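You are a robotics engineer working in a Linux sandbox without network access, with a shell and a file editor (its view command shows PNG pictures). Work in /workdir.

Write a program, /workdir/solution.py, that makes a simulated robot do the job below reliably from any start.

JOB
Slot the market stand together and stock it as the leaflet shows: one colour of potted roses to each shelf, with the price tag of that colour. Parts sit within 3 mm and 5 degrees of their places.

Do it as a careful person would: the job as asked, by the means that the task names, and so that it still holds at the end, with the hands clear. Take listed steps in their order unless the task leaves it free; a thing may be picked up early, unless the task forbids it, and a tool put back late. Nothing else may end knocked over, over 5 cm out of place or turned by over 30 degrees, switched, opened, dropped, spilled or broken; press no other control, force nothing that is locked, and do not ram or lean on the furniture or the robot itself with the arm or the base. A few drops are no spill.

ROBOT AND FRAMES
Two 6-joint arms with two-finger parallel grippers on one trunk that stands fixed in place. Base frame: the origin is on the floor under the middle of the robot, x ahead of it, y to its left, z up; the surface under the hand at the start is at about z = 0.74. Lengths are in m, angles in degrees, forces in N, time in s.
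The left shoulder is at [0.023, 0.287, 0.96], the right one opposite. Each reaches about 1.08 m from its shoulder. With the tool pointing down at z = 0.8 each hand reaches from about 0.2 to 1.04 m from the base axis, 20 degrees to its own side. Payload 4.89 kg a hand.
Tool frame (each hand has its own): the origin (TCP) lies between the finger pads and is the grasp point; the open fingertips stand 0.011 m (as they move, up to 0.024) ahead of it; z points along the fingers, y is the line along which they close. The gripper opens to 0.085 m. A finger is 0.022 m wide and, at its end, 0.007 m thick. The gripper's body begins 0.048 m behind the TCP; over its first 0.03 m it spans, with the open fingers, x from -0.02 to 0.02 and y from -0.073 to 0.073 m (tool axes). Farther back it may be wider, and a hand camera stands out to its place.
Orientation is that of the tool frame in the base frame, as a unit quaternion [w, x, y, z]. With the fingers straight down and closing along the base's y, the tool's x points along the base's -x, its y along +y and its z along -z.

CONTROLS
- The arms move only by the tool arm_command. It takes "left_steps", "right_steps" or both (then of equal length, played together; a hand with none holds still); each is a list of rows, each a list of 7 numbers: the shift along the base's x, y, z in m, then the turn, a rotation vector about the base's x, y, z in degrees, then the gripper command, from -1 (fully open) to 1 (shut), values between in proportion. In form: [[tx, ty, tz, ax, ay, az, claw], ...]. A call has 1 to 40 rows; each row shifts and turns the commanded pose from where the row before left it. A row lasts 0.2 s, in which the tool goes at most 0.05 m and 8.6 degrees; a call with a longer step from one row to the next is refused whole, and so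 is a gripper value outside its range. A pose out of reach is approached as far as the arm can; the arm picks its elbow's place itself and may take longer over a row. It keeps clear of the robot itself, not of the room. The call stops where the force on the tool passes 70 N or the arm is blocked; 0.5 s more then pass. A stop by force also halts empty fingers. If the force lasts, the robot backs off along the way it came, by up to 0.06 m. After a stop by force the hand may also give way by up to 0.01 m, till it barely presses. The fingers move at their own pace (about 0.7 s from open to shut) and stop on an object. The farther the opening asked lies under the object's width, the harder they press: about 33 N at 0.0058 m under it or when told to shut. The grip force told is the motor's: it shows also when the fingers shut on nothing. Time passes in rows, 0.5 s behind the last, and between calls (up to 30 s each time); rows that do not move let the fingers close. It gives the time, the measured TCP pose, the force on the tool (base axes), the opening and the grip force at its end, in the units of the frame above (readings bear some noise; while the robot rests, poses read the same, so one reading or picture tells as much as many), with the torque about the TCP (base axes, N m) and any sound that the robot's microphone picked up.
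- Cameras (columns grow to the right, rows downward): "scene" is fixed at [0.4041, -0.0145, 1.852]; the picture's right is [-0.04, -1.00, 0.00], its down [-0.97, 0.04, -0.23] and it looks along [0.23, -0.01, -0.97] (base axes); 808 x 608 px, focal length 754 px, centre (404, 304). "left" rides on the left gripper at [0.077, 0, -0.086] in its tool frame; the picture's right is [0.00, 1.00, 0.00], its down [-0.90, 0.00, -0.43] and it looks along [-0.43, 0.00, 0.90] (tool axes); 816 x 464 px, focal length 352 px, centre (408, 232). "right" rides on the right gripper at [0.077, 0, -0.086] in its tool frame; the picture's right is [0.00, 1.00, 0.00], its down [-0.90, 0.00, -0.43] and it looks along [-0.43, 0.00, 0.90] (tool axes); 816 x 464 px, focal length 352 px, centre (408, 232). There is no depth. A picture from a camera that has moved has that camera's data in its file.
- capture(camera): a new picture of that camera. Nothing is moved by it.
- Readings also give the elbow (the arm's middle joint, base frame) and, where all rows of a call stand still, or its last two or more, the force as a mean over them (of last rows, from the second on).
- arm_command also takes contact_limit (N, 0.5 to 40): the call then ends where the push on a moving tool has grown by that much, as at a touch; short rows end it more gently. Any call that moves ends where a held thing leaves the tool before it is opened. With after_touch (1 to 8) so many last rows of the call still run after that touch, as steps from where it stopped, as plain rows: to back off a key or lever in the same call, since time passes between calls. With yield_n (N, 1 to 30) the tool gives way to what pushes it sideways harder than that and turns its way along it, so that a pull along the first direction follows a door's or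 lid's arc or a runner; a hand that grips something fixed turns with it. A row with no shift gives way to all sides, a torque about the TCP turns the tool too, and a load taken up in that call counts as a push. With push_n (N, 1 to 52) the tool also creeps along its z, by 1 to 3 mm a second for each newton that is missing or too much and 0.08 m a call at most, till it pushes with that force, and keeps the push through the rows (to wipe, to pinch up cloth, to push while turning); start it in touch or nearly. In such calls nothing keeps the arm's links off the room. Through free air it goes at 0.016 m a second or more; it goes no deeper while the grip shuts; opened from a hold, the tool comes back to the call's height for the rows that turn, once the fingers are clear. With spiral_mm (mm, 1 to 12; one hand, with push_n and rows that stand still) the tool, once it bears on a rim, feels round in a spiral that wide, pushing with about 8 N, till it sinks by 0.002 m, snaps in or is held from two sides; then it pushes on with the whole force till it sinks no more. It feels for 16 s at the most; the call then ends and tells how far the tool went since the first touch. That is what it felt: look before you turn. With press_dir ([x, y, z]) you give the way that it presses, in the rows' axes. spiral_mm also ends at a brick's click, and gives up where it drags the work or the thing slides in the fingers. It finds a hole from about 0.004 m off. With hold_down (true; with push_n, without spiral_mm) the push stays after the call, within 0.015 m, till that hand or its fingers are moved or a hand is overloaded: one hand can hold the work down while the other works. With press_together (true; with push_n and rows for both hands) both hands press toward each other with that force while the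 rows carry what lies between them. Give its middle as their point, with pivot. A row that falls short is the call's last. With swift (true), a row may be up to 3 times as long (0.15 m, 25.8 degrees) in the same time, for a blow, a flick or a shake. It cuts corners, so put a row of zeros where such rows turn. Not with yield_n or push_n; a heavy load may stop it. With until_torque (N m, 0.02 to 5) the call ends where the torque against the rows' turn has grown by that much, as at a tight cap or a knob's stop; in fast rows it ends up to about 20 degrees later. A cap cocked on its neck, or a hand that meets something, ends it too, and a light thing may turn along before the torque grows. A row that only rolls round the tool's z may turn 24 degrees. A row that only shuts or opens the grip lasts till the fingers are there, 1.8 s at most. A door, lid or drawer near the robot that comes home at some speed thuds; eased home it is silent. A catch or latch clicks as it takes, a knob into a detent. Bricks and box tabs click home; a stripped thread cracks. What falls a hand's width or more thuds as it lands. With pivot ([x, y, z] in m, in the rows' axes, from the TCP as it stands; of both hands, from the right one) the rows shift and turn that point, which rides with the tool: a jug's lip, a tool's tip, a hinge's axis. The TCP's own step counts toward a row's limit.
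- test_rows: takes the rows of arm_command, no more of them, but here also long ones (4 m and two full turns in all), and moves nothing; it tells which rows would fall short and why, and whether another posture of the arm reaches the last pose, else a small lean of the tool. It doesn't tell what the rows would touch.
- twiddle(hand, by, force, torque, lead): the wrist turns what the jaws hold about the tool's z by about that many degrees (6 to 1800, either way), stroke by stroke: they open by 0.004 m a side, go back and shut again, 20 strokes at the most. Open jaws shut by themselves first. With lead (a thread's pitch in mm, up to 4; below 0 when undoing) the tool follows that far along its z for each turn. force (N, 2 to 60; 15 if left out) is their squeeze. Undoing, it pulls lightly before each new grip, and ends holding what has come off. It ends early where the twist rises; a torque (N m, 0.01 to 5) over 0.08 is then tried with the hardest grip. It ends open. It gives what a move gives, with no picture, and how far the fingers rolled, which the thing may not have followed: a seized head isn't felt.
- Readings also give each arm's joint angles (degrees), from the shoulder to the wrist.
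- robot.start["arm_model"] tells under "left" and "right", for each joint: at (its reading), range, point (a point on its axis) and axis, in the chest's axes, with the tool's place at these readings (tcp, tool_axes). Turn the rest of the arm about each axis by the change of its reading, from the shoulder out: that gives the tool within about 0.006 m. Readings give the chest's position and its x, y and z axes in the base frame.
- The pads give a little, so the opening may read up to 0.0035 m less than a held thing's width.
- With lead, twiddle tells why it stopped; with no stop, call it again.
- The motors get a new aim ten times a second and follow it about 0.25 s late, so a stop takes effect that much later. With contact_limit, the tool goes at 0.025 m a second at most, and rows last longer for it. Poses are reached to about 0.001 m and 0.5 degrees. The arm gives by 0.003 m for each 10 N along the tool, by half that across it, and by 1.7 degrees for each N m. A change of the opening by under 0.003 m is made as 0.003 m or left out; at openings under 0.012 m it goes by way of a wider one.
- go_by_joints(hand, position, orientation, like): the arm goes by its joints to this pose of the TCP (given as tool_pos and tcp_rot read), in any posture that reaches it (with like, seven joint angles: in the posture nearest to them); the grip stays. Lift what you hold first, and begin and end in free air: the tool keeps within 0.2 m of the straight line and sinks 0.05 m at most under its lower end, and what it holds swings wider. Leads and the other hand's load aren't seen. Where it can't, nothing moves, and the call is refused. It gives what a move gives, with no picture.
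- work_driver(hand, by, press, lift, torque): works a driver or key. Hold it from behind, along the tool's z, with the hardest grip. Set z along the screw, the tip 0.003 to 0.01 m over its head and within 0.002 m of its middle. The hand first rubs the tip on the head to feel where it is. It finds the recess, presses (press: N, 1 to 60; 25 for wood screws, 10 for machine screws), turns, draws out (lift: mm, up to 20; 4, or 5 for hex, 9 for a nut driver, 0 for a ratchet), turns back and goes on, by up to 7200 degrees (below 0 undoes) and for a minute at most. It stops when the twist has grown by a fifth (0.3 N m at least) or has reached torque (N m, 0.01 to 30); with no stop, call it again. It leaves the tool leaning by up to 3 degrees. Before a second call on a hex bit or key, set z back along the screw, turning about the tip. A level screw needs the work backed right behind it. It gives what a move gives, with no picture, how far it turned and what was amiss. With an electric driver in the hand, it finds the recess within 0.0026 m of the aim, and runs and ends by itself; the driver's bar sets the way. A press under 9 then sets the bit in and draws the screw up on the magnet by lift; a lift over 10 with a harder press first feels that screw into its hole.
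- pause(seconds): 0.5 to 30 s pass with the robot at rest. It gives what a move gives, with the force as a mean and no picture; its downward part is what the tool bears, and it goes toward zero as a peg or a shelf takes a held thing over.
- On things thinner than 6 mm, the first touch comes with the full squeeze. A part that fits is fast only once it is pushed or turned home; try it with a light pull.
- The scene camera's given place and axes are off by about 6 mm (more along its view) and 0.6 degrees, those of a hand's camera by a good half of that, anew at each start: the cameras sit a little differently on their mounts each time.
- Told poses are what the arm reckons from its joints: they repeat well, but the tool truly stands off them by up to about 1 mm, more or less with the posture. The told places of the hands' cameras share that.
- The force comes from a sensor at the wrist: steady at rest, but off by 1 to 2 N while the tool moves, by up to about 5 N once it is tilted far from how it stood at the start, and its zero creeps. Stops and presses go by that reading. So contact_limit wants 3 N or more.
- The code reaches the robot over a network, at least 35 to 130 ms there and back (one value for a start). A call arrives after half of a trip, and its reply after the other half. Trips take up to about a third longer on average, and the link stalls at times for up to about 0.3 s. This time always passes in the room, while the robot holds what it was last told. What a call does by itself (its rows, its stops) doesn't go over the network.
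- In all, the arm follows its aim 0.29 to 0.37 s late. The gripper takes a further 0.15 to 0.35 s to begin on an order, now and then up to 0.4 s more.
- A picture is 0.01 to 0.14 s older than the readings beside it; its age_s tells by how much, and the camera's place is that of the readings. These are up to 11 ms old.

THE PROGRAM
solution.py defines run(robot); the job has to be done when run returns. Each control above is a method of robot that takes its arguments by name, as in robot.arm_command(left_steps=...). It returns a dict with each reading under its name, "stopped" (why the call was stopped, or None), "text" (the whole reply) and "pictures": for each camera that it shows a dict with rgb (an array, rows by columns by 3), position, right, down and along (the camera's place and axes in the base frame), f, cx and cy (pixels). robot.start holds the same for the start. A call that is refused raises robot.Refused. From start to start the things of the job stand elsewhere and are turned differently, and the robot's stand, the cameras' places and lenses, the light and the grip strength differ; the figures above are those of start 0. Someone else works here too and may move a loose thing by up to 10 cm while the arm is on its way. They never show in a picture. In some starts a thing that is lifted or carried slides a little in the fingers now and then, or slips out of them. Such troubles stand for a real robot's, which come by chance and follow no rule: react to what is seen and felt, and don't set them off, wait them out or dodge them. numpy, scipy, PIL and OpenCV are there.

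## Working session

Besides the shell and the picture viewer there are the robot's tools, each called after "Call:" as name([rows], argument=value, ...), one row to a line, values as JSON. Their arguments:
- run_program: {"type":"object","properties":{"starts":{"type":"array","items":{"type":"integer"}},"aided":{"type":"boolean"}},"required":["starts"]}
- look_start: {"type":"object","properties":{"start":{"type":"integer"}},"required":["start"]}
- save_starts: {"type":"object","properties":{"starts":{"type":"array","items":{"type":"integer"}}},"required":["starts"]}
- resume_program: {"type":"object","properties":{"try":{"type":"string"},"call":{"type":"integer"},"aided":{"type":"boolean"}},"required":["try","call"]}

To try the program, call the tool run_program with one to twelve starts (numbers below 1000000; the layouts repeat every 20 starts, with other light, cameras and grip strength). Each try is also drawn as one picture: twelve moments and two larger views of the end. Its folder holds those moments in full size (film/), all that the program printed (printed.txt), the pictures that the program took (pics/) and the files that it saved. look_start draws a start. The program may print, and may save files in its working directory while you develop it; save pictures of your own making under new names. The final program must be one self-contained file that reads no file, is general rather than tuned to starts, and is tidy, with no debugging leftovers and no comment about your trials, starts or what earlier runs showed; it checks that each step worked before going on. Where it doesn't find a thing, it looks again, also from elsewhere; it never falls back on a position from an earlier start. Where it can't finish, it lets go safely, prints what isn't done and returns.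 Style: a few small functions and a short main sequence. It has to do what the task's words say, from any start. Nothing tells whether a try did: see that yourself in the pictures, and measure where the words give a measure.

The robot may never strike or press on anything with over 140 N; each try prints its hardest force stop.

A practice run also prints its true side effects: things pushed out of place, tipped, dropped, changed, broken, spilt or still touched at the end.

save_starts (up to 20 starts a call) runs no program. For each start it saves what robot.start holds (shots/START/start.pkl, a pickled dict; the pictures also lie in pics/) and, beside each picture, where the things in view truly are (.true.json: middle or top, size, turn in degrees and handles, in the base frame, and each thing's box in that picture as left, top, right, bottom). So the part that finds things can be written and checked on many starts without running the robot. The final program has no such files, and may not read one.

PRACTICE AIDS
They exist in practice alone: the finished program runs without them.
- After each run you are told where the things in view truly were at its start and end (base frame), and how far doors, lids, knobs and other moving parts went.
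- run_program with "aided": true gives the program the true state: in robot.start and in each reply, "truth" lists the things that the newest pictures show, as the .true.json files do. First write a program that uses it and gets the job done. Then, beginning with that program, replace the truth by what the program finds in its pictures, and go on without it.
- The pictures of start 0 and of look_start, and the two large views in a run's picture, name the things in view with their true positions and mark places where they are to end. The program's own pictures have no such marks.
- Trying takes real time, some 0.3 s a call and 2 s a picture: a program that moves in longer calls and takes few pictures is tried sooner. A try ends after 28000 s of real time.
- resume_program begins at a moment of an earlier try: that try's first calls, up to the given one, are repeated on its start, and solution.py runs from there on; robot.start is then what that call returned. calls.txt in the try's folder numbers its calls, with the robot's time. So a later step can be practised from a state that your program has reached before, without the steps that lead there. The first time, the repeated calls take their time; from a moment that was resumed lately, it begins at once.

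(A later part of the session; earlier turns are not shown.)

```bash
cd /workdir; cat src/30_hand.py src/40_kinds.py
```

```text
# ---------------------------------------------------------------- arms

LINK_RADIUS = 0.07
STILL = np.zeros(6)


class Trouble(Exception):
    """A step that did not work."""


class Chain:
    """An arm's kinematics, for telling beforehand whether it reaches a pose and where its joints then are."""

    def __init__(self, model, start):
        chest = shift(*start['chest position'])
        chest[:3, :3] = np.transpose(start['chest axes'])
        used = [k for k, axis in enumerate(model['axis']) if any(axis)]
        self.home, self.limits = np.array(model['at'])[used], np.array(model['range'])[used]
        self.points = apply(chest, model['point'])[used]
        self.axes = unit(np.array(model['axis'])[used] @ chest[:3, :3].T)
        self.tool = shift(*model['tcp'])
        self.tool[:3, :3] = Rotation.from_matrix(np.transpose(model['tool_axes'])).as_matrix()
        self.tool = chest @ self.tool

    def forward(self, angles):
        """The tool's pose at these joint angles, and the joints' places and axes."""
        T, points, axes = np.eye(4), [], []
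        turns = Rotation.from_rotvec(self.axes * (angles - self.home)[:, None], degrees=True).as_matrix()
        for point, axis, R in zip(self.points, self.axes, turns):
            points.append(apply(T, point))
            axes.append(T[:3, :3] @ axis)
            joint = shift(*(point - R @ point))
            joint[:3, :3] = R
            T = T @ joint
        return T @ self.tool, np.array(points), np.array(axes)

    def solve(self, target):
        """Joint angles for a pose, in the arm's present posture; None if it is out of reach."""
        angles = self.home.copy()
        for _ in range(30):
            T, points, axes = self.forward(angles)
            error = np.r_[target[:3, 3] - T[:3, 3], Rotation.from_matrix(target[:3, :3] @ T[:3, :3].T).as_rotvec()]
            if np.abs(error).max() < 2e-4:
                angles[-1] = (angles[-1] + 180) % 360 - 180
                return angles
            J = np.hstack([np.cross(axes, T[:3, 3] - points), axes]).T
            step = np.degrees(J.T @ np.linalg.solve(J @ J.T + 1e-4 * np.eye(6), error))
            angles += step * min(1, 30 / max(np.abs(step[:-1]).max(), 1))
        return None


class Hand:
    """One arm with its gripper and camera.

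    `aim` is the commanded pose, which the arm follows in coarse steps. `load` is the kind of thing in the fingers,
    `held` its pose in the tool's frame and `origin` the pose that it was taken from.
    """

    def __init__(self, robot, name):
        self.robot, self.name, self.side = robot, name, 1 if name == 'left' else -1
        self.chain = Chain(robot.start['arm_model'][name], robot.start)
        self.lens, self.claw = np.zeros(6), -1.0
        self.load = self.held = self.origin = None
        self.bound = (self.side * self.chain.points[:, 1]).max() + LINK_RADIUS
        self._read(robot.start)
        self.aim = self.pose

    def _read(self, reply):
        w, x, y, z = reply[self.name + '_tcp_rot']
        self.pose = shift(*reply[self.name + '_tool_pos'])
        self.pose[:3, :3] = Rotation.from_quat([x, y, z, w]).as_matrix()
        self.force = np.array(reply[self.name + '_ft_force'])
        self.gap = reply[self.name + '_finger_gap']
        self.reply = reply

    def ease(self, *targets):
        """The least room, in degrees, that the joints have left at these poses.

        It is negative where a pose is out of reach or takes the arm past the table's end, where a wall may stand.
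        """
        room = 90.0
        for target in targets:
            angles = self.chain.solve(target)
            if angles is None or (self.side * self.chain.forward(angles)[1][2:, 1]).max() + LINK_RADIUS > self.bound:
                return -1.0
            limits = self.chain.limits
            room = min(room, angles[4] - 15, 165 - angles[4], *(angles - limits[:, 0]), *(limits[:, 1] - angles))
        return room

    def path(self, *poses, pace=0.045):
        """The poses, row by row, on straight lines through these; the wrist turns the way that its range allows."""
        rows = []
        for a, b in zip(poses, poses[1:]):
            stops = [a, b]
            if np.linalg.norm(step_to(a, b)[3:]) > 60:
                ends = [self.chain.solve(a), self.chain.solve(b)]
                if ends[0] is not None and ends[1] is not None:
                    stops.insert(1, self.chain.forward(np.mean(ends, 0))[0])
                    stops[1][:3, 3] = (a[:3, 3] + b[:3, 3]) / 2
            for start, end in zip(stops, stops[1:]):
                leg = step_to(start, end)
                count = int(np.ceil(max(np.linalg.norm(leg[:3]) / pace, np.linalg.norm(leg[3:]) / 8.4) - 1e-6))
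                rows += [stepped(start, leg * (k + 1) / count) for k in range(count)]
        return rows

    def send(self, steps, **options):
        """Play rows of shifts and turns with the present grip. Returns why the call was stopped, if it was."""
        for k in range(0, len(steps), 40):
            rows = [[*map(float, step), self.claw] for step in steps[k:k + 40]]
            self._read(self.robot.arm_command(**{self.name + '_steps': rows}, **options))
            for step in steps[k:k + 40]:
                self.aim = stepped(self.aim, step)
            lag = step_to(self.aim, self.pose)
            astray = self.reply['stopped'] or np.linalg.norm(lag[:3]) > 5 * MM
            self.aim = self.pose if astray else stepped(self.aim, lag * (0.15 if len(steps) > 4 and not options else 0))
            if self.reply['stopped']:
                return self.reply['stopped']
        return None

    def go(self, *targets, pace=0.045, rest=1, **options):
        """Move through the poses, `pace` metres a row at most, and stand for `rest` rows."""
        poses = [self.aim] + self.path(self.aim, *targets, pace=pace)
        return self.send([step_to(a, b) for a, b in zip(poses, poses[1:])] + [STILL] * rest, **options)

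    def grip(self, gap, wait=True):
        """Set the opening, now or with the next move."""
        claw = float(np.clip(1 - 2 * gap / 0.085, -1, 1))
        changed, self.claw = claw != self.claw, claw
        if changed and wait:
            self.send([STILL])

    def holds(self, kind):
        return -kind.squeeze / 2 < self.gap - kind.width < 2.5 * MM

    def release(self):
        """Let go and draw the fingers back."""
        self.grip(self.load.opening)
        self.load = None
        self.go(self.aim @ shift(z=-0.035), pace=0.012, rest=0)

    def look(self):
        return View(self.robot.capture(camera=self.name)['pictures'][self.name], self.lens, self.gap)


def viewpoint(point, distance, yaw=0.0, lean=0.0):
    """The tool pose whose camera looks at a point from this distance; `lean` tips the view toward the horizon."""
    tool = turn('z', yaw) @ turn('y', -lean) @ DOWN
    camera = tool @ CAMERA_MOUNT
    return shift(*(np.asarray(point) - distance * camera[:3, 2] - camera[:3, 3])) @ tool


# ---------------------------------------------------------------- the kinds of things, and how each is seen

AREA = (0.40, 1.05), (-0.80, 0.70)
FIRM, SLID = (0.6, 0.5, 0.2, 0.3, 0.1, 0.7), (4, 0.5, 4, 0.5, 4, 0.7)


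def grasps(points, spins, tilts, width):
    """Tool poses in a thing's frame, each with its cost. Points and spins are listed from the best on.

    At spin 0 the fingers close along the thing's y. A point is where their tips go: away from the camera, and up (mm).
    """
    return [(0.3 * i + 0.3 * j + abs(tilt) / 25,
             turn('z', spin) @ shift(x * MM, 0, z * MM) @ turn('y', tilt) @ DOWN @ shift(z=-finger_reach(width)))
            for (i, (x, z)), (j, spin), tilt in itertools.product(enumerate(points), enumerate(spins), tilts)]


class Board:
    """A flat part of the kit, known by its edges.

    It is `width` thick between the fingers, goes `depth` into its seat, and drops in by itself from `slack` over it.
    """

    colour, twins, squeeze = 'wood', [np.eye(4)], 6 * MM

    def __init__(self, name, shape, rest, width=0, opening=0, depth=0, slack=0, holds=((), (), ())):
        self.name, self.shape, self.rest = name, shape, rest
        self.width, self.opening, self.depth, self.slack = np.array([width, opening, depth, slack]) * MM
        self.grasps = grasps(*holds, self.width)

    def guesses(self, views):
        return search(views, self.shape, shift(z=self.rest), AREA, self.colour, count=8)

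    def find(self, views, others):
        """The poses of all things of this kind that the views show, the surest first."""
        fits = [fit(views, self.shape, T, (5, 5, 1, 0, 0, 3), self.colour, others) for T in self.guesses(views)]
        found = []
        for T, share in sorted(fits, key=lambda pair: -pair[1]):
            if share > 0.55 and all(np.linalg.norm(T[:3, 3] - other[:3, 3]) > 0.03 for other in found):
                found.append(at_height(T, self.rest))
        return found

    def confirm(self, view, guess, others):
        """The thing's pose, if the view shows it about where it was; else None."""
        T, share = fit([view], self.shape, guess, (2, 2, 0.5, 0, 0, 1), self.colour, others)
        return at_height(T, guess[2, 3]) if share > 0.5 else None

    def near(self, view, guess, others):
        """The thing's pose, if the view shows it near the guess, leaning or not; else None."""
        T, share = fit([view], self.shape, guess, (1, 1, 2, 1, 1, 1), self.colour, others)
        return T if share > 0.45 else None

    def in_hand(self, view, held):
        """The thing's pose in the tool's frame, which is about `held`; None if it is not seen there."""
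        shape = Group([(self.shape, held)])
        T, share = fit([view], shape, view.tool, FIRM, self.colour, reaches=(8, 5, 3, 2))
        T = at_height(T, view.tool[2, 3])
        slid, slid_share = fit([view], shape, view.tool, SLID, self.colour, reaches=(16, 12, 8, 5, 3, 2))
        if slid_share > share + 0.12:
            T, share = slid, slid_share
        return inv(view.tool) @ T @ held if share > 0.4 else None


class Sign(Board):
    """The sign. It reads the same from both sides, and only its short ends tell its place along its length."""

    twins = [np.eye(4), turn('z', 180)]

    def guesses(self, views):
        return [T @ shift(x * MM) for T in super().guesses(views)[:5] for x in (0, -14, 14)]


class Tag(Board):
    """A price tag, with its price toward the robot. It is taken by its ends, as the sign leaves no room behind it."""

    squeeze = 3 * MM

    def __init__(self, colour):
        super().__init__(colour + ' tag', TAG, TRAY, 36, 42, 10, 3, ([(0, 22.5)], (90, -90), (0, -15, 15)))
        self.colour = colour

    def guesses(self, views):
        return [T if T[0, 1] > 0 else T @ turn('z', 180) for T in super().guesses(views)[:4]]


class Rose:
    """A potted rose, known by its coloured head and white pot. It is taken gently by the pot's collar."""

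    shape, width, opening, squeeze, depth, slack = ROSE, 32 * MM, 42 * MM, 3 * MM, 18 * MM, 6 * MM
    slanted = grasps([(3, 16)], (0,), (-40,), width) + grasps([(-3, 16)], (180,), (50,), width)
    across = grasps([(8, 25)], (0,), (-90,), width) + grasps([(-8, 25)], (180,), (90,), width)
    grasps = grasps([(0, 19.5)], (90, -90, 50, 130), (0,), width)
    twins = [turn('z', yaw) for yaw in range(0, 360, 15)]

    def __init__(self, colour):
        self.name, self.colour = colour + ' rose', colour

    def find(self, views, others):
        return [self._pose(views, head) for head in spots(views, self.colour, (11.5, 10), (18.5, 17.5))]

    def _pose(self, views, head):
        """The pose of the rose with its head at this point: standing, or lying with its pot to some side."""
        angles = np.radians(np.arange(0, 360, 4))
        ways = np.c_[np.cos(angles), np.sin(angles), 0 * angles]
        rings = [view.sample('white', view.project(head + 0.029 * ways)) for view in views
                 if unit(view.eye - head)[2] > 0.75]
        rings = [ring / np.median(ring) for ring in rings if not np.isnan(ring).any()]
        if head[2] < TABLE + 0.045 and rings:
            pot = np.maximum(np.quantile(rings, 0.25, axis=0) - 1.3, 0)
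            if head[2] < TABLE + 0.026 or (pot > 0).sum() > 6:
                x, y, _ = -pot ** 0.5 @ ways
                head = np.r_[head[:2], (TABLE if head[2] < TABLE + 0.026 else TRAY) + self.width / 2]
                return shift(*head) @ turn('z', np.degrees(np.arctan2(y, x))) @ turn('y', 90) @ shift(z=-ROSE_HEAD)
        base = head[2] - ROSE_HEAD
        return shift(*head[:2], TABLE if base < TABLE + 0.009 else TRAY if base < TRAY + 0.007 else base)

    def confirm(self, view, guess, others):
        """The guess, shifted level to where the view shows a head; None if none is near."""
        head = apply(guess, (0, 0, ROSE_HEAD))
        shifts = [view.eye + ray * (head - view.eye)[2] / ray[2] - head for ray, size in patches(view, self.colour)
                  if 9 * MM < size[1] * np.linalg.norm(head - view.eye) < 18 * MM]
        best = min(shifts, key=np.linalg.norm, default=None)
        return None if best is None or np.linalg.norm(best) > 5 * MM else shift(*best) @ guess

    near = confirm

    def in_hand(self, view, held):
        return held


FOOT_BOARD = Board('foot', FOOT, TRAY)
SIDE_BOARD = Board('side', SIDE, TRAY, 6, 20, 12, 2.5, ([(29, 80)], (90,), (0, -15, 15, -30)))
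SHELF_BOARD = Board('shelf', SHELF, TRAY + 0.012, 45, 58, 8, 1.8,
                    ([(0, -3), (-40, -3), (40, -3)], (0, 180), (0, -15, 15, -30, 30)))
SIGN_BOARD = Sign('sign', SIGN, TRAY, 6, 20, 24, 2.5,
                  ([(-48, 28)], (0, 180), (0, -15, 15, -30, 30)))
COLOURS = 'yellow', 'red', 'purple'
ROSES = {colour: Rose(colour) for colour in COLOURS}
TAGS = {colour: Tag(colour) for colour in COLOURS}

# The leaflet's steps in their order: each thing, and its place in the frame of the foot.
SHELVES = [shift(0, y * MM, z * MM) for y, z in zip(STEP_Y, STEP_Z)]
FRAME = [(SIDE_BOARD, shift(x * MM)) for x in (-SIDE_X, SIDE_X)] + [(SHELF_BOARD, T) for T in SHELVES] \
    + [(SIGN_BOARD, shift(0, POST_Y * MM, (POST_Z - 24) * MM))]
STOCK = [step for colour, shelf in zip(COLOURS[::-1], SHELVES[::-1])
         for step in [(ROSES[colour], shelf @ shift(x * MM, 0, -12 * MM)) for x in HOLE_X]
         + [(TAGS[colour], shelf @ shift(TAG_X * MM, 0, 6 * MM))]]
```

```bash
cd /workdir; cat src/50_room.py src/60_steps.py
```

```text
# ---------------------------------------------------------------- the table as a whole

STATIONS = (0.56, 0.24), (0.72, 0.36), (0.54, 0.42), (0.77, 0.20), (0.74, 0.52), (0.60, 0.55), (0.66, 0.05)
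CIRCLING = (0, 0, 0.32), (-45, 15, 0.27), (-100, 0, 0.27), (0, 25, 0.30), (55, 5, 0.27)
LENS_SPREAD = (3.5, 3.5, 7, 0.4, 0.4, 0.4)


def gripper_boxes(gap):
    return np.vstack([finger_boxes(gap), BODY_BOXES])


def clearance(boxes, poses, cloud):
    """The least distance from the points to boxes that ride with the tool through these poses."""
    least = 0.1
    for T in poses:
        local = apply(inv(T), cloud[np.linalg.norm(cloud - T[:3, 3], axis=1) < 0.25])[:, None]
        outside = np.maximum(np.maximum(boxes[..., 0] - local, local - boxes[..., 1]), 0)
        lowest = T[2, 3] + (boxes * T[2, :3, None]).min(2).sum(1)
        ground = np.where(boxes[:, 2, 1] > 0, TABLE, TRAY)
        least = min(least, np.linalg.norm(outside, axis=2).min(initial=1), *(lowest - ground))
    return least


class Room:
    """What is known of the table, and the ways to learn more and to move over it."""

    def __init__(self, robot):
        self.left, self.right = self.hands = Hand(robot, 'left'), Hand(robot, 'right')
        self.stand = None
        self.built = [(FOOT_BOARD, np.eye(4))]
        self.loose = {}

    def frame(self):
        """The stand's wooden parts so far, as one shape."""
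        return Group([(kind.shape, T) for kind, T in self.built if kind.colour == 'wood'])

    def things(self, but=()):
        """Every known thing's shape and pose."""
        return [(kind.shape, self.stand @ T) for kind, T in self.built if self.stand is not None] \
            + [(kind.shape, T) for kind, poses in self.loose.items() for T in poses
               if not any(T is other for other in but)]

    def cloud(self, but=()):
        return np.vstack([np.zeros((0, 3))] + [apply(T, shape.points) for shape, T in self.things(but)])

    def park(self, hand):
        spot = shift(0.42, hand.side * 0.35, 1.1) @ DOWN
        if np.linalg.norm(step_to(hand.aim, spot)[:3]) > 0.02:
            self._cross(hand, spot)

    def travel(self, hand, target):
        """Take a hand to a pose, over everything on the way, with the other one parked."""
        self.park(self.left if hand is self.right else self.right)
        self._cross(hand, target)

    def _cross(self, hand, target):
        boxes, cloud = gripper_boxes(hand.gap), self.cloud()
        if hand.load:
            load = apply(hand.held, hand.load.shape.points)
            boxes = np.vstack([boxes, [np.c_[load.min(0), load.max(0)]]])
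        hang = -min((boxes * T[2, :3, None]).min(2).sum(1).min() for T in (hand.aim, target))
        for height in TRAY + hang + np.arange(0.07, 0.24, 0.015):
            ends = [raised(T, max(height - T[2, 3], 0)) for T in (hand.aim, target)]
            if len(cloud) and clearance(boxes, [ends[0]] + hand.path(*ends, pace=0.025), cloud) > 0.015:
                break
        stopped = hand.go(*ends, target)
        if hand.load and not hand.holds(hand.load):
            hand.load = None
            raise Trouble('it slipped out of the fingers')
        if stopped:
            raise Trouble(f'the {hand.name} arm {stopped}')

    def look_from(self, hand, target):
        self.travel(hand, target)
        return hand.look()

    def overview(self, hand, stations):
        """Views of the hand's side of the table from high up; they also show where the table ends."""
        views = []
        for x, y in stations:
            target = shift(x, hand.side * y, 1.08) @ turn('y', 10) @ DOWN
            if hand.ease(target) > 5:
                views.append(self.look_from(hand, target))
                hand.bound = max(hand.bound, table_end(views[-1], hand.side) + 0.02)
        return views

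    def lacks(self, kind):
        """Whether fewer things of this kind are known than the leaflet has."""
        known = len(self.loose.get(kind, ())) + sum(other is kind for other, _ in self.built)
        return known < sum(other is kind for other, _ in FRAME + STOCK)

    def take_stock(self, views, kinds):
        """Note where the views show loose things of these kinds."""
        for kind in kinds:
            self.loose[kind] = []
            seated = [(self.stand @ T)[:3, 3] for other, T in self.built if other is kind]
            for T in kind.find(views, self.things()):
                if self.lacks(kind) and all(np.linalg.norm(T[:3, 3] - point) > 0.015 for point in seated):
                    self.loose[kind].append(T)

    def survey(self, kinds, views=()):
        """Look over the table from more and more places until the things of these kinds are all found."""
        views = list(views)
        hands = self.hands if kinds[0] in (SHELF_BOARD, SIGN_BOARD) else self.hands[::-1]
        for hand, stations in [(None, ())] + list(itertools.product(hands, (STATIONS[:4], STATIONS[4:]))):
            views += self.overview(hand, stations)
            if views:
                self.take_stock(views, dict.fromkeys([*ROSES.values(), *kinds]))
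                if not any(self.lacks(kind) for kind in kinds):
                    return

    def find_foot(self, hand, views):
        """Find the foot. It looks the same both ways round, so its front is the side toward the right arm."""
        for station in STATIONS[::-1]:
            for T in FOOT_BOARD.find(views[-1:], ()):
                toward = self.right.chain.points[0] - T[:3, 3]
                return T if T[:3, 1] @ toward < 0 else T @ turn('z', 180)
            views += self.overview(hand, [station])
        raise Trouble('the foot is not to be seen')

    def calibrate(self, hand):
        """Find the foot, and learn the camera's mounting error by looking at it from all round."""
        views = self.overview(hand, [STATIONS[0], STATIONS[1], STATIONS[3]])
        for _ in range(3):
            foot, circle = self.find_foot(hand, views), []
            for yaw, lean, distance in CIRCLING:
                targets = [viewpoint(apply(foot, (0, 0, 0)) + 0.03 * turn('z', hand.side * yaw)[:3, 0], distance,
                                     hand.side * yaw, lean + more) for more in (0, 10, 20)]
                circle += [self.look_from(hand, T) for T in [T for T in targets if hand.ease(T) > 10][:1]]
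            foot, _ = fit(circle, FOOT, foot, (10, 10, 3, 0, 0, 2), reaches=(14, 10, 6, 3, 2), lens_spread=LENS_SPREAD)
            foot, share = fit(circle + views[-1:], FOOT, foot, (5, 5, 3, 0, 0, 1), reaches=(4, 3, 2), lens_spread=LENS_SPREAD)
            if share > 0.75:
                self.stand = at_height(foot, TRAY)
                return views + circle
            hand.lens[:] = 0
            views = self.overview(hand, STATIONS[3:4])
        raise Trouble(f'the {hand.name} camera gives no clear view of the foot')

    def sight_stand(self, view, *others):
        """Correct the stand's pose from a view."""
        stock = [(kind.shape, self.stand @ T) for kind, T in self.built if kind.colour != 'wood']
        T, share = fit([view], self.frame(), self.stand, (3, 3, 1, 0.2, 0.2, 1), others=[*stock, *others])
        if share < 0.5:
            raise Trouble('the stand is not where it was')
        self.stand = at_height(T, TRAY)
        return T


# ---------------------------------------------------------------- picking and placing

PICK_LOOK, PUT_LOOK = 0.06, 0.08
RINGS = [(radius * MM * np.cos(angle), radius * MM * np.sin(angle))
         for radius, count in ((0, 1), (1.2, 7), (2.3, 9), (3.5, 11)) for angle in np.linspace(0, 2 * np.pi, count)]


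def lookout(seat, depth):
    """The pose over a seat from which the camera sees past the held thing."""
    return shift(*0.05 * seat[:2, 0], depth + PUT_LOOK) @ seat


def strain(hand, pose, above, gap, cloud):
    """How awkward it is to come down to a pose with this opening; infinite if it can't be done."""
    ease = hand.ease(pose, above)
    if ease < 4:
        return np.inf
    room = clearance(gripper_boxes(gap), [raised(pose, h) for h in np.arange(0, 0.1, 0.015)], cloud)
    return max(25 - ease, 0) / 10 + max(0.006 - room, 0) / 0.002 + (10 if room <= 0 else 0)


def plan(room, kind, poses, twins, goals, grasps):
    """Choose how to bring one of the things at these poses to one of the goals; None if there is no way.

    Returns the cost, the goal and what `pick` needs: the hand, the thing, how to count its turn, and the grasp.
    """
    options, cloud = [], room.cloud(but=poses[:len(poses) == 1])
    for hand, (cost, grasp), goal in itertools.product(room.hands, grasps, goals):
        cost += strain(hand, goal @ grasp, lookout(goal @ grasp, kind.depth), kind.opening, cloud)
        for pose, twin in itertools.product(poses, twins):
            across = max(0, -hand.side * (pose[1, 3] - room.stand[1, 3])) / 0.1
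            turning = np.linalg.norm(step_to(pose @ twin, goal)[3:]) / 180
            options.append((cost + across + turning, goal, hand, pose, twin, grasp))
    best = np.inf, None, None
    for cost, goal, hand, pose, twin, grasp in sorted(options, key=lambda option: option[0]):
        if cost >= best[0]:
            break
        target = pose @ twin @ grasp
        cost += strain(hand, target, target @ shift(z=-PICK_LOOK), kind.opening, room.cloud(but=[pose]))
        if cost < best[0]:
            best = cost, goal, (hand, pose, twin, grasp)
    return best


def pick(room, kind, hand, pose, twin, grasp):
    """Look at the thing once more and take it."""
    hand.grip(kind.opening, wait=False)
    view = room.look_from(hand, pose @ twin @ grasp @ shift(z=-PICK_LOOK))
    room.loose[kind] = [T for T in room.loose[kind] if T is not pose]
    seen = kind.confirm(view, pose, room.things())
    if seen is None:
        raise Trouble('it is not where it was')
    target = seen @ twin @ grasp
    if hand.go(target @ shift(z=0.01 - PICK_LOOK), target, pace=0.005, contact_limit=6):
        raise Trouble('the fingers met something')
    hand.grip(max(kind.width - kind.squeeze, 0))
    hand.load, hand.origin, hand.held = kind, seen @ twin, inv(grasp)
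    hand.held[[0, 2], 3] = (inv(hand.pose) @ hand.origin)[[0, 2], 3]
    if not hand.holds(kind):
        hand.release()
        raise Trouble('the fingers did not close on it')
    return hand


def lay_down(room, hand, goal):
    """Set the held thing down at a pose."""
    kind, target = hand.load, goal @ inv(hand.held)
    room.travel(hand, raised(target, 0.025))
    hand.go(raised(target, -2 * MM), pace=0.003, contact_limit=4)
    hand.release()
    room.loose[kind].append(goal)


def stand_up(room, kind, pose):
    """Stand a lying rose up where it is. Where the hand can't slant over it, turn it to lie the right way."""
    collar = apply(pose, (0, 0, 0.022))
    turns = [shift(*collar) @ turn('z', yaw) @ shift(*-collar) for yaw in range(0, 360, 30)]
    upright = [T @ shift(*collar[:2], collar[2] - kind.width / 2) for T in turns]
    cost, goal, choice = plan(room, kind, [pose], [np.eye(4)], upright, kind.slanted)
    if cost > 9:
        cloud = room.cloud(but=[pose])
        handy = sorted((T @ pose for T in turns), key=lambda T: min(
            strain(hand, T @ grasp, T @ grasp @ shift(z=-PICK_LOOK), kind.opening, cloud)
            for hand in room.hands for _, grasp in kind.slanted))
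        cost, goal, choice = plan(room, kind, [pose], [np.eye(4)], handy[:1], kind.across)
    if choice is None:
        raise Trouble('it lies out of reach')
    lay_down(room, pick(room, kind, *choice), goal)


def fetch(room, kind, place):
    """Take a thing for this place. Returns the hand that holds it."""
    for _ in range(3):
        if room.lacks(kind):
            room.survey([kind])
        if not room.loose[kind]:
            raise Trouble('it is not to be seen')
        upright = [T for T in room.loose[kind] if T[2, 2] > 0.9]
        if upright:
            _, _, choice = plan(room, kind, upright, kind.twins, [room.stand @ place], kind.grasps)
            if choice is None:
                raise Trouble('it is out of reach')
            return pick(room, kind, *choice)
        stand_up(room, kind, room.loose[kind][0])
    raise Trouble('it does not stand up')


def line_up(room, hand, place):
    """Look at the held thing and the stand in one picture. Returns the tool's pose with the thing in its place."""
    kind = hand.load
    view = room.look_from(hand, lookout(room.stand @ place @ inv(hand.held), kind.depth))
    held = kind.in_hand(view, hand.held)
    if held is None:
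        raise Trouble('it has shifted in the fingers')
    hand.held = held
    room.sight_stand(view, (kind.shape, view.tool @ held))
    return room.stand @ place @ inv(held)


def insert(hand, seat, slack):
    """Lower the held thing to its seat. Where it catches, feel round for the way in under a light push."""
    for _ in range(6):
        hand.go(raised(seat, -1.5 * MM), pace=0.0025, contact_limit=4)
        height = hand.pose[2, 3] - seat[2, 3]
        if height < slack:
            return
        for x, y in RINGS:
            hand.go(shift(x, y, height - 2.4 * MM) @ seat, rest=0)
            if hand.pose[2, 3] - seat[2, 3] < height - 1.5 * MM:
                seat = shift(x, y) @ seat
                break
        else:
            break
    raise Trouble('it does not go in')


def put(room, hand, place):
    kind, seat = hand.load, line_up(room, hand, place)
    hand.go(raised(seat, kind.depth + PUT_LOOK - 0.005), rest=0)
    if hand.go(raised(seat, kind.depth + 0.004), pace=0.005, rest=0, contact_limit=5):
        raise Trouble('it met something on the way down')
    insert(hand, seat, kind.slack)
    hand.release()


def check(room, kind, hand, place):
    """Look at the thing just set in, and count it as built if it sits in its place."""
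    goal = room.stand @ place
    if kind.colour == 'wood':
        target = shift(*room.stand[:2, 3], goal[2, 3] + 0.15 + 0.08 * (kind is SIDE_BOARD)) @ turn('y', 10) @ DOWN
    else:
        target = raised(hand.aim, 0.04)
    view = room.look_from(hand, target)
    goal = room.sight_stand(view, (kind.shape, goal)) @ place
    seen = kind.near(view, goal, room.things())
    if seen is None or apart(kind.shape, seen, goal) > 4 * MM:
        raise Trouble('it does not sit in its place')
    room.built.append((kind, place))


def set_in(room, kind, place):
    """Do one step of the leaflet, trying again after a mishap. Tells whether it is done."""
    for _ in range(4):
        try:
            holding = [hand for hand in room.hands if hand.load]
            hand = holding[0] if holding else fetch(room, kind, place)
            put(room, hand, place)
            check(room, kind, hand, place)
            return True
        except Trouble as trouble:
            print(f'{kind.name}: {trouble}')
        for hand in room.hands:
            if hand.load and not hand.holds(hand.load):
                hand.load = None
    for hand in room.hands:
        if hand.load:
            lay_down(room, hand, hand.origin)
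    return False


def run(robot):
    room = Room(robot)
    views = room.calibrate(room.left) + room.calibrate(room.right)
    room.survey([SHELF_BOARD, SIGN_BOARD, SIDE_BOARD], views)
    if all(set_in(room, kind, place) for kind, place in FRAME):
        room.survey([*TAGS.values(), *ROSES.values()])
        for kind, place in STOCK:
            set_in(room, kind, place)
    for hand in room.hands:
        room.park(hand)
```

```bash
cd /workdir; cat dev/trace.py dev/vt.py dev/sh.py dev/tr.py dev/slides.py dev/lg.sh dev/build.sh; ls start0/pics start0; ls runs/014_start13 | head -30
```

```text
# ======== dev tracing
import time, os, pickle, traceback
np.set_printoptions(precision=2,suppress=True,linewidth=170)
_S={'n':0,'t':0,'room':None}
def P(*a):
    with open('log.txt','a') as f: print('[%d %.0f]'%(_S['n'],_S['t']),*a,file=f)
def mm6(T): return as_six(T)*[1e3,1e3,1e3,1,1,1]
def xyzh(T): return np.r_[T[:3,3]*1e3,heading(T)]
_NAMES={id(FOOT):'FOOT',id(SIDE):'SIDE',id(SHELF):'SHELF',id(SIGN):'SIGN',id(TAG):'TAG',id(ROSE):'ROSE'}
def _nm(shape): return _NAMES.get(id(shape)) or ('held '+_nm(shape.parts[0][0]) if shape.parts[0][0] is not FOOT else 'stand')
_fit=fit
def fit(views,shape,guess,spread,*a,**k):
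    T,q=_fit(views,shape,guess,spread,*a,**k)
    if q>0.5 or len(views)==1: P('  fit',_nm(shape),len(views),'q=%.2f'%q,'d',mm6(inv(guess)@T),'at',xyzh(T).round(1), views[0].lens*[1e3,1e3,1e3,1,1,1] if 'lens_spread' in k else '')
    return T,q
class _Robot:
    def __init__(s,r): s.r=r; s.start=r.start; s.Refused=r.Refused
    def __getattr__(s,name):
        def call(**k):
            rep=getattr(s.r,name)(**k); _S['n']+=1; _S['t']=rep.get('clock',_S['t'])
            if name=='capture': _S[k['camera']]=_S.get(k['camera'],0)+1; P('  capture',k['camera'],'#%d'%_S[k['camera']],'gap %.1f'%(1e3*_S.get('gap'+k['camera'],0.085)))
            for c in ('left','right'): _S['gap'+c]=rep.get(c+'_finger_gap',_S.get('gap'+c,0.085))
            if name=='capture':
                _S.setdefault('caps',[]).append(dict(n=_S['n'],cam=k['camera'],k=_S[k['camera']],gap=_S['gap'+k['camera']],truth=rep.get('truth')))
                pickle.dump(_S['caps'],open('caps.pkl','wb'))
            return rep
        return call
_send=Hand.send
def _tsend(h,steps,**o):
    r=_send(h,steps,**o)
    extra=[l for l in h.reply['text'].split('\n') if not l.startswith(('left','right','chest','clock','stopped')) and l.strip()]
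    if o or r or extra or len(steps)==1: P('   ',h.name[0],len(steps),o or '',(h.pose[:3,3]*1e3).round(1) if _S.get('seat') is None else 'e %s'%(step_to(_S['seat'],h.pose)*[1e3,1e3,1e3,1,1,1]).round(1),'F',h.force,'M',np.array(h.reply[h.name+'_moment']),'gap %.1f'%(h.gap*1e3),(r or '')[:110].replace('the force on the tool changed by as much as was asked; the commanded pose now l','TOUCH'),*extra)
    return r
Hand.send=_tsend
def _wrap(name,before=None,after=None):
    f=globals()[name]
    def g(*a,**k):
        if before: before(*a,**k)
        try: r=f(*a,**k)
        except Trouble as e:
            _S['seat']=None; P('TROUBLE in',name,e); raise
        if after: after(r,*a,**k)
        return r
    globals()[name]=g
def _snap(room,*a):
    _S['room']=room
    st=dict(stand=room.stand,built=[(k.name,T) for k,T in room.built],loose={k.name:v for k,v in room.loose.items()},
            hands=[(h.lens.copy(),h.claw,h.bound,h.aim,h.chain.__dict__) for h in room.hands])
    pickle.dump(st,open('state_%d.pkl'%_S['n'],'wb'))
_wrap('set_in',lambda room,kind,place:(_snap(room),P('=====',kind.name,(place[:3,3]*1e3).round())))
_wrap('plan',after=lambda r,room,kind,*a:P('  plan %.1f'%r[0],*(() if r[2] is None else (r[2][0].name,'at',xyzh(r[2][1]).round(),'grasp',mm6(r[2][3]@DOWN).round(),'tool',mm6(r[2][1]@r[2][2]@r[2][3]@DOWN).round()))))
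for _n in ('fetch','put','check','lay_down'): _wrap(_n)
_wrap('insert',lambda h,seat,*a:(_S.update(seat=seat),P('  insert err',step_to(seat,h.pose)*[1e3,1e3,1e3,1,1,1])),lambda r,h,seat,*a:(_S.update(seat=None),P('  inserted',step_to(seat,h.pose)*[1e3,1e3,1e3,1,1,1])))
_ts=Room.take_stock
def _tts(room,views,kinds):
    t=time.time(); _ts(room,views,kinds)
    P('stock',len(views),'%.0fs'%(time.time()-t),{k.name:[xyzh(T).round().astype(int).tolist()+(['LYING %.0f'%np.degrees(np.arctan2(T[1,2],T[0,2]))] if T[2,2]<0.7 else []) for T in room.loose[k]] for k in kinds},'LACKS',[k.name for k in kinds if room.lacks(k)])
Room.take_stock=_tts
_sg=Rose.confirm
def _tsg(s,view,guess,*a):
    r=_sg(s,view,guess,*a); P('  sighted',s.name,None if r is None else (r[:3,3]-guess[:3,3])*1e3); return r
Rose.confirm=Rose.near=_tsg
_run=run
_RESUME=None
def _restore(robot,path):
    st=pickle.load(open(path,'rb'))
    if 'arm_model' not in robot.start: robot.start['arm_model']=pickle.load(open('/workdir/shots/0/start.pkl','rb'))['arm_model']
    room=Room(robot)
    kinds={k.name:k for k in [FOOT_BOARD,SIDE_BOARD,SHELF_BOARD,SIGN_BOARD,*ROSES.values(),*TAGS.values()]}
    room.stand=st['stand']; room.built=[(kinds[n],T) for n,T in st['built']]; room.loose={kinds[n]:v for n,v in st['loose'].items()}
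    room.stand=at_height(room.stand,TRAY)
    for k in room.loose: room.loose[k]=[at_height(T,k.rest) if hasattr(k,'rest') and abs(T[2,3]-k.rest)<.002 else T for T in room.loose[k]]
    for h,(lens,claw,bound,aim,ch) in zip(room.hands,st['hands']):
        h.lens[:]=lens; h.claw=claw; h.bound=bound; h.aim=aim; h.chain.__dict__.update(ch)
    return room
def _resumed(robot):
    room=_restore(robot,_RESUME)
    n=len(room.built)-1
    if all(set_in(room,kind,place) for kind,place in FRAME[n:]):
        if n<=6: room.survey([*TAGS.values(), *ROSES.values()])
        for kind,place in STOCK[max(n-6,0):]: set_in(room,kind,place)
    for hand in room.hands: room.park(hand)
def run(robot):
    try: (_resumed if _RESUME else _run)(_Robot(robot))
    except Exception:
        P(traceback.format_exc()); print('EXC',traceback.format_exc()[-200:])
import sys,glob,json,os,pickle,time
sys.path.insert(0,'/workdir/dev')
import util
for f in sorted(glob.glob('/workdir/src/*.py')): exec(compile(open(f).read(),f,'exec'))
np.set_printoptions(precision=2,suppress=True,linewidth=170)
def mkview(path,lens,gap=0.085):
    c=util.load(path)
    told=shift(*c['position']); told[:3,:3]=Rotation.from_matrix(np.column_stack([c['right'],c['down'],c['along']])).as_matrix()
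    return View(c,lens,gap)
def truth(s):
    th={}
    for c in ['scene','left','right']:
        for t in json.load(open(f'/workdir/shots/{s%20}/pics/000_{c}.true.json'))['things']: th[(t['name'],tuple(t['centre']))]=t
    return list(th.values())
def mm6(T): return as_six(T)*[1e3,1e3,1e3,1,1,1]
def xyzh(T): return np.r_[T[:3,3]*1e3,heading(T)]
def draw(view,items,scale=2,others=(),mask=True):
    im=view.rgb.clip(0,255).astype(np.uint8).copy()
    if mask: im[view.free==0]=im[view.free==0]//2+np.array([0,50,0],np.uint8)
    im=cv2.resize(im,None,fx=scale,fy=scale,interpolation=cv2.INTER_CUBIC)
    for part,T in items:
        pts,pix,ac,sg=visible_edges(view,part,T,'wood',[o for o in list(items)+list(others) if o[1] is not T and hasattr(o[0],'hides')])
        for p,s in zip(pix,sg):
            q=((p+0.5)*scale-0.5).round().astype(int)
            if np.abs(q).max()<1e5: cv2.circle(im,tuple(map(int,q)),1,{1:(0,255,0),-1:(255,0,255),0:(0,255,255)}[int(s)],-1)
    return im
def pics(run,cam): return sorted(p for p in glob.glob(f'/workdir/runs/{run}/pics/*_{cam}.png'))
def orth(v,T,xr,yr,res,ax=(0,1),w=0):
    xs=np.arange(xr[0],xr[1],res); ys=np.arange(yr[1],yr[0],-res)
    P=np.full((len(ys),len(xs),3),float(w)); P[...,ax[0]]=xs[None]; P[...,ax[1]]=ys[:,None]
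    uv=v.project(apply(T,P)).astype(np.float32)
    return cv2.remap(v.rgb,uv,None,cv2.INTER_CUBIC).clip(0,255).astype(np.uint8)
def blobs(im,xr,yr,res,thr,lo=20,hi=1000):
    g=im.astype(float).mean(2); m=(g<thr).astype(np.uint8)
    n,lab,st,cen=cv2.connectedComponentsWithStats(m)
    return [np.round([(xr[0]+cen[i,0]*res)*1e3,(yr[1]-cen[i,1]*res)*1e3,st[i,2]*res*1e3,st[i,3]*res*1e3],1) for i in range(1,n) if lo*1e-6<st[i,4]*res*res<hi*1e-6]
LS=(3.5,3.5,7,.4,.4,.4)
def edge_offsets(acc,views,part,T,others=(),reach=2):
    """per outline segment: how far (mm) the seen edge lies outside the model's"""
    for v in views:
        pts,pix,ac,st=match_edges(v,part,T,'wood',others,reach)
        if not len(pts): continue
        uv=(pts@part.basis.T)
        e=part.ends-part.starts; d=uv[:,None,:2]-part.starts
        s=np.clip((d*e).sum(2)/(e*e).sum(1),0,1); seg=np.linalg.norm(d-s[...,None]*e,axis=2).argmin(1)
        n=np.c_[unit(e)[:,1],-unit(e)[:,0],np.zeros(len(e))][seg]@part.basis
        p0=v.project(apply(T,pts)); g=((v.project(apply(T,pts+MM*n))-p0)*ac).sum(1); r=((pix-p0)*ac).sum(1)
        onface=np.abs(uv[:,2,None]-part.depths).min(1)<1e-6
        for k,a,b,c,o in zip(seg,r,g,st,onface):
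            if c>0.05 and abs(b)>0.5 and o: acc.setdefault(k,[]).append(a/b)
def report(acc,part,minlen=2.5):
    for k in sorted(acc):
        a,b=part.starts[k]*1e3,part.ends[k]*1e3
        if np.linalg.norm(a-b)>minlen and len(acc[k])>3: print(f'({a[0]:.1f},{a[1]:.1f})-({b[0]:.1f},{b[1]:.1f}) {np.median(acc[k]):+.2f} n{len(acc[k])}',end=' | ')
    print()
def caps(run): return pickle.load(open(f'/workdir/runs/{run}/caps.pkl','rb'))
def picpath(run,c):
    ps=sorted(glob.glob(f"/workdir/runs/{run}/pics/*_{c['cam']}.png"),key=lambda p:int(os.path.basename(p).split('_')[0]))
    n=sum(d['cam']==c['cam'] for d in caps(run))
    return ps[len(ps)-n+c['k']-1]
def state(run,n=10**9):
    ps=sorted((int(p.split('_')[-1][:-4]),p) for p in glob.glob(f'/workdir/runs/{run}/state_*.pkl'))
    return pickle.load(open(([p for k,p in ps if k<=n] or [ps[0][1]])[-1],'rb'))
def cap(run,n):
    c=[c for c in caps(run) if c['n']==n][0]
    v=mkview(picpath(run,c),state(run)['hands'][c['cam']=='right'][0],c['gap']); v.truth=c['truth']; v.n=n; v.cam=c['cam']
    return v
def show(ims,cols=2,name='v'):
    h=max(i.shape[0] for i in ims); w=max(i.shape[1] for i in ims)
    ims=[np.pad(i.astype(np.uint8),((0,h-i.shape[0]),(0,w-i.shape[1]),(0,0))) for i in ims]
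    while len(ims)%cols: ims.append(ims[0]*0)
    util.save(f'/workdir/dev/{name}.png',np.vstack([np.hstack(ims[k:k+cols]) for k in range(0,len(ims),cols)]))
def label(im,t):
    im=np.ascontiguousarray(im.astype(np.uint8)); cv2.putText(im,str(t),(5,20),0,0.6,(255,255,0),2); return im
"""sh.py RUN n1 n2 ...: sheet of pictures -> dev/v.png"""
exec(open('/workdir/dev/vt.py').read())
show([label(cap(sys.argv[1],int(n)).rgb,n) for n in sys.argv[2:]],2)
"""tr.py RUN: prints changes of the true state between captures"""
import sys,pickle,numpy as np
caps=pickle.load(open(f'/workdir/runs/{sys.argv[1]}/caps.pkl','rb'))
lo=int(sys.argv[2]) if len(sys.argv)>2 else 0; hi=int(sys.argv[3]) if len(sys.argv)>3 else 1e9
known=[]
for c in caps:
    for t in c['truth'] or []:
        p=np.array(t['centre'])
        if not any(n==t['name'] and np.linalg.norm(p-q)<0.0025 for n,q in known):
            known.append((t['name'],p))
            if lo<=c['n']<=hi and c['n']>2: print(c['n'],c['cam'],t['name'],t['centre'],'yaw',t['yaw'],'tilt',t.get('tilt'))
"""true pose of held things in the tool frame"""
exec(open('/workdir/dev/vt.py').read())
for R in sys.argv[1:]:
    out=[]
    for c in caps(R):
        j=json.load(open(picpath(R,c).replace('.png','.json')))
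        told=shift(*j['position']); told[:3,:3]=Rotation.from_matrix(np.column_stack([j['right'],j['down'],j['along']])).as_matrix()
        tool=told@inv(CAMERA_MOUNT)
        for t in c['truth'] or []:
            p=apply(inv(tool),t['centre'])*1e3
            if abs(p[1])<4 and abs(p[0])<60 and -10<p[2]<55: out.append(f"{c['n']}:{t['name'].split()[-1]} x{p[0]:.0f} z{p[2]:.0f} t{t['tilt']}")
    print(R,' | '.join(out))
#!/bin/bash
cut -c1-210 /workdir/runs/$1/log.txt | sed "s/stopped in row [0-9]* ([a-z]* hand)://; s/{'contact_limit': \([0-9]\)}/CL\1/; s/  */ /g; s/\[ /[/g; s/ \]/]/g"
#!/bin/bash
# build.sh [extra files]: solution.py = src/*.py + extras
cd /workdir; cat src/*.py "$@" > solution.py; python3 -c "import ast;ast.parse(open('solution.py').read())"
start0:
pics

start0/pics:
000_left.json
000_left.png
000_right.json
000_right.png
000_scene.json
000_scene.png
calls.txt
caps.pkl
film
film.png
log.txt
pics
printed.txt
solution.py
state_113.pkl
state_148.pkl
state_161.pkl
state_174.pkl
state_187.pkl
state_307.pkl
state_32.pkl
state_321.pkl
state_334.pkl
state_347.pkl
state_418.pkl
state_431.pkl
state_444.pkl
state_465.pkl
state_47.pkl
state_60.pkl
state_79.pkl
state_94.pkl
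```

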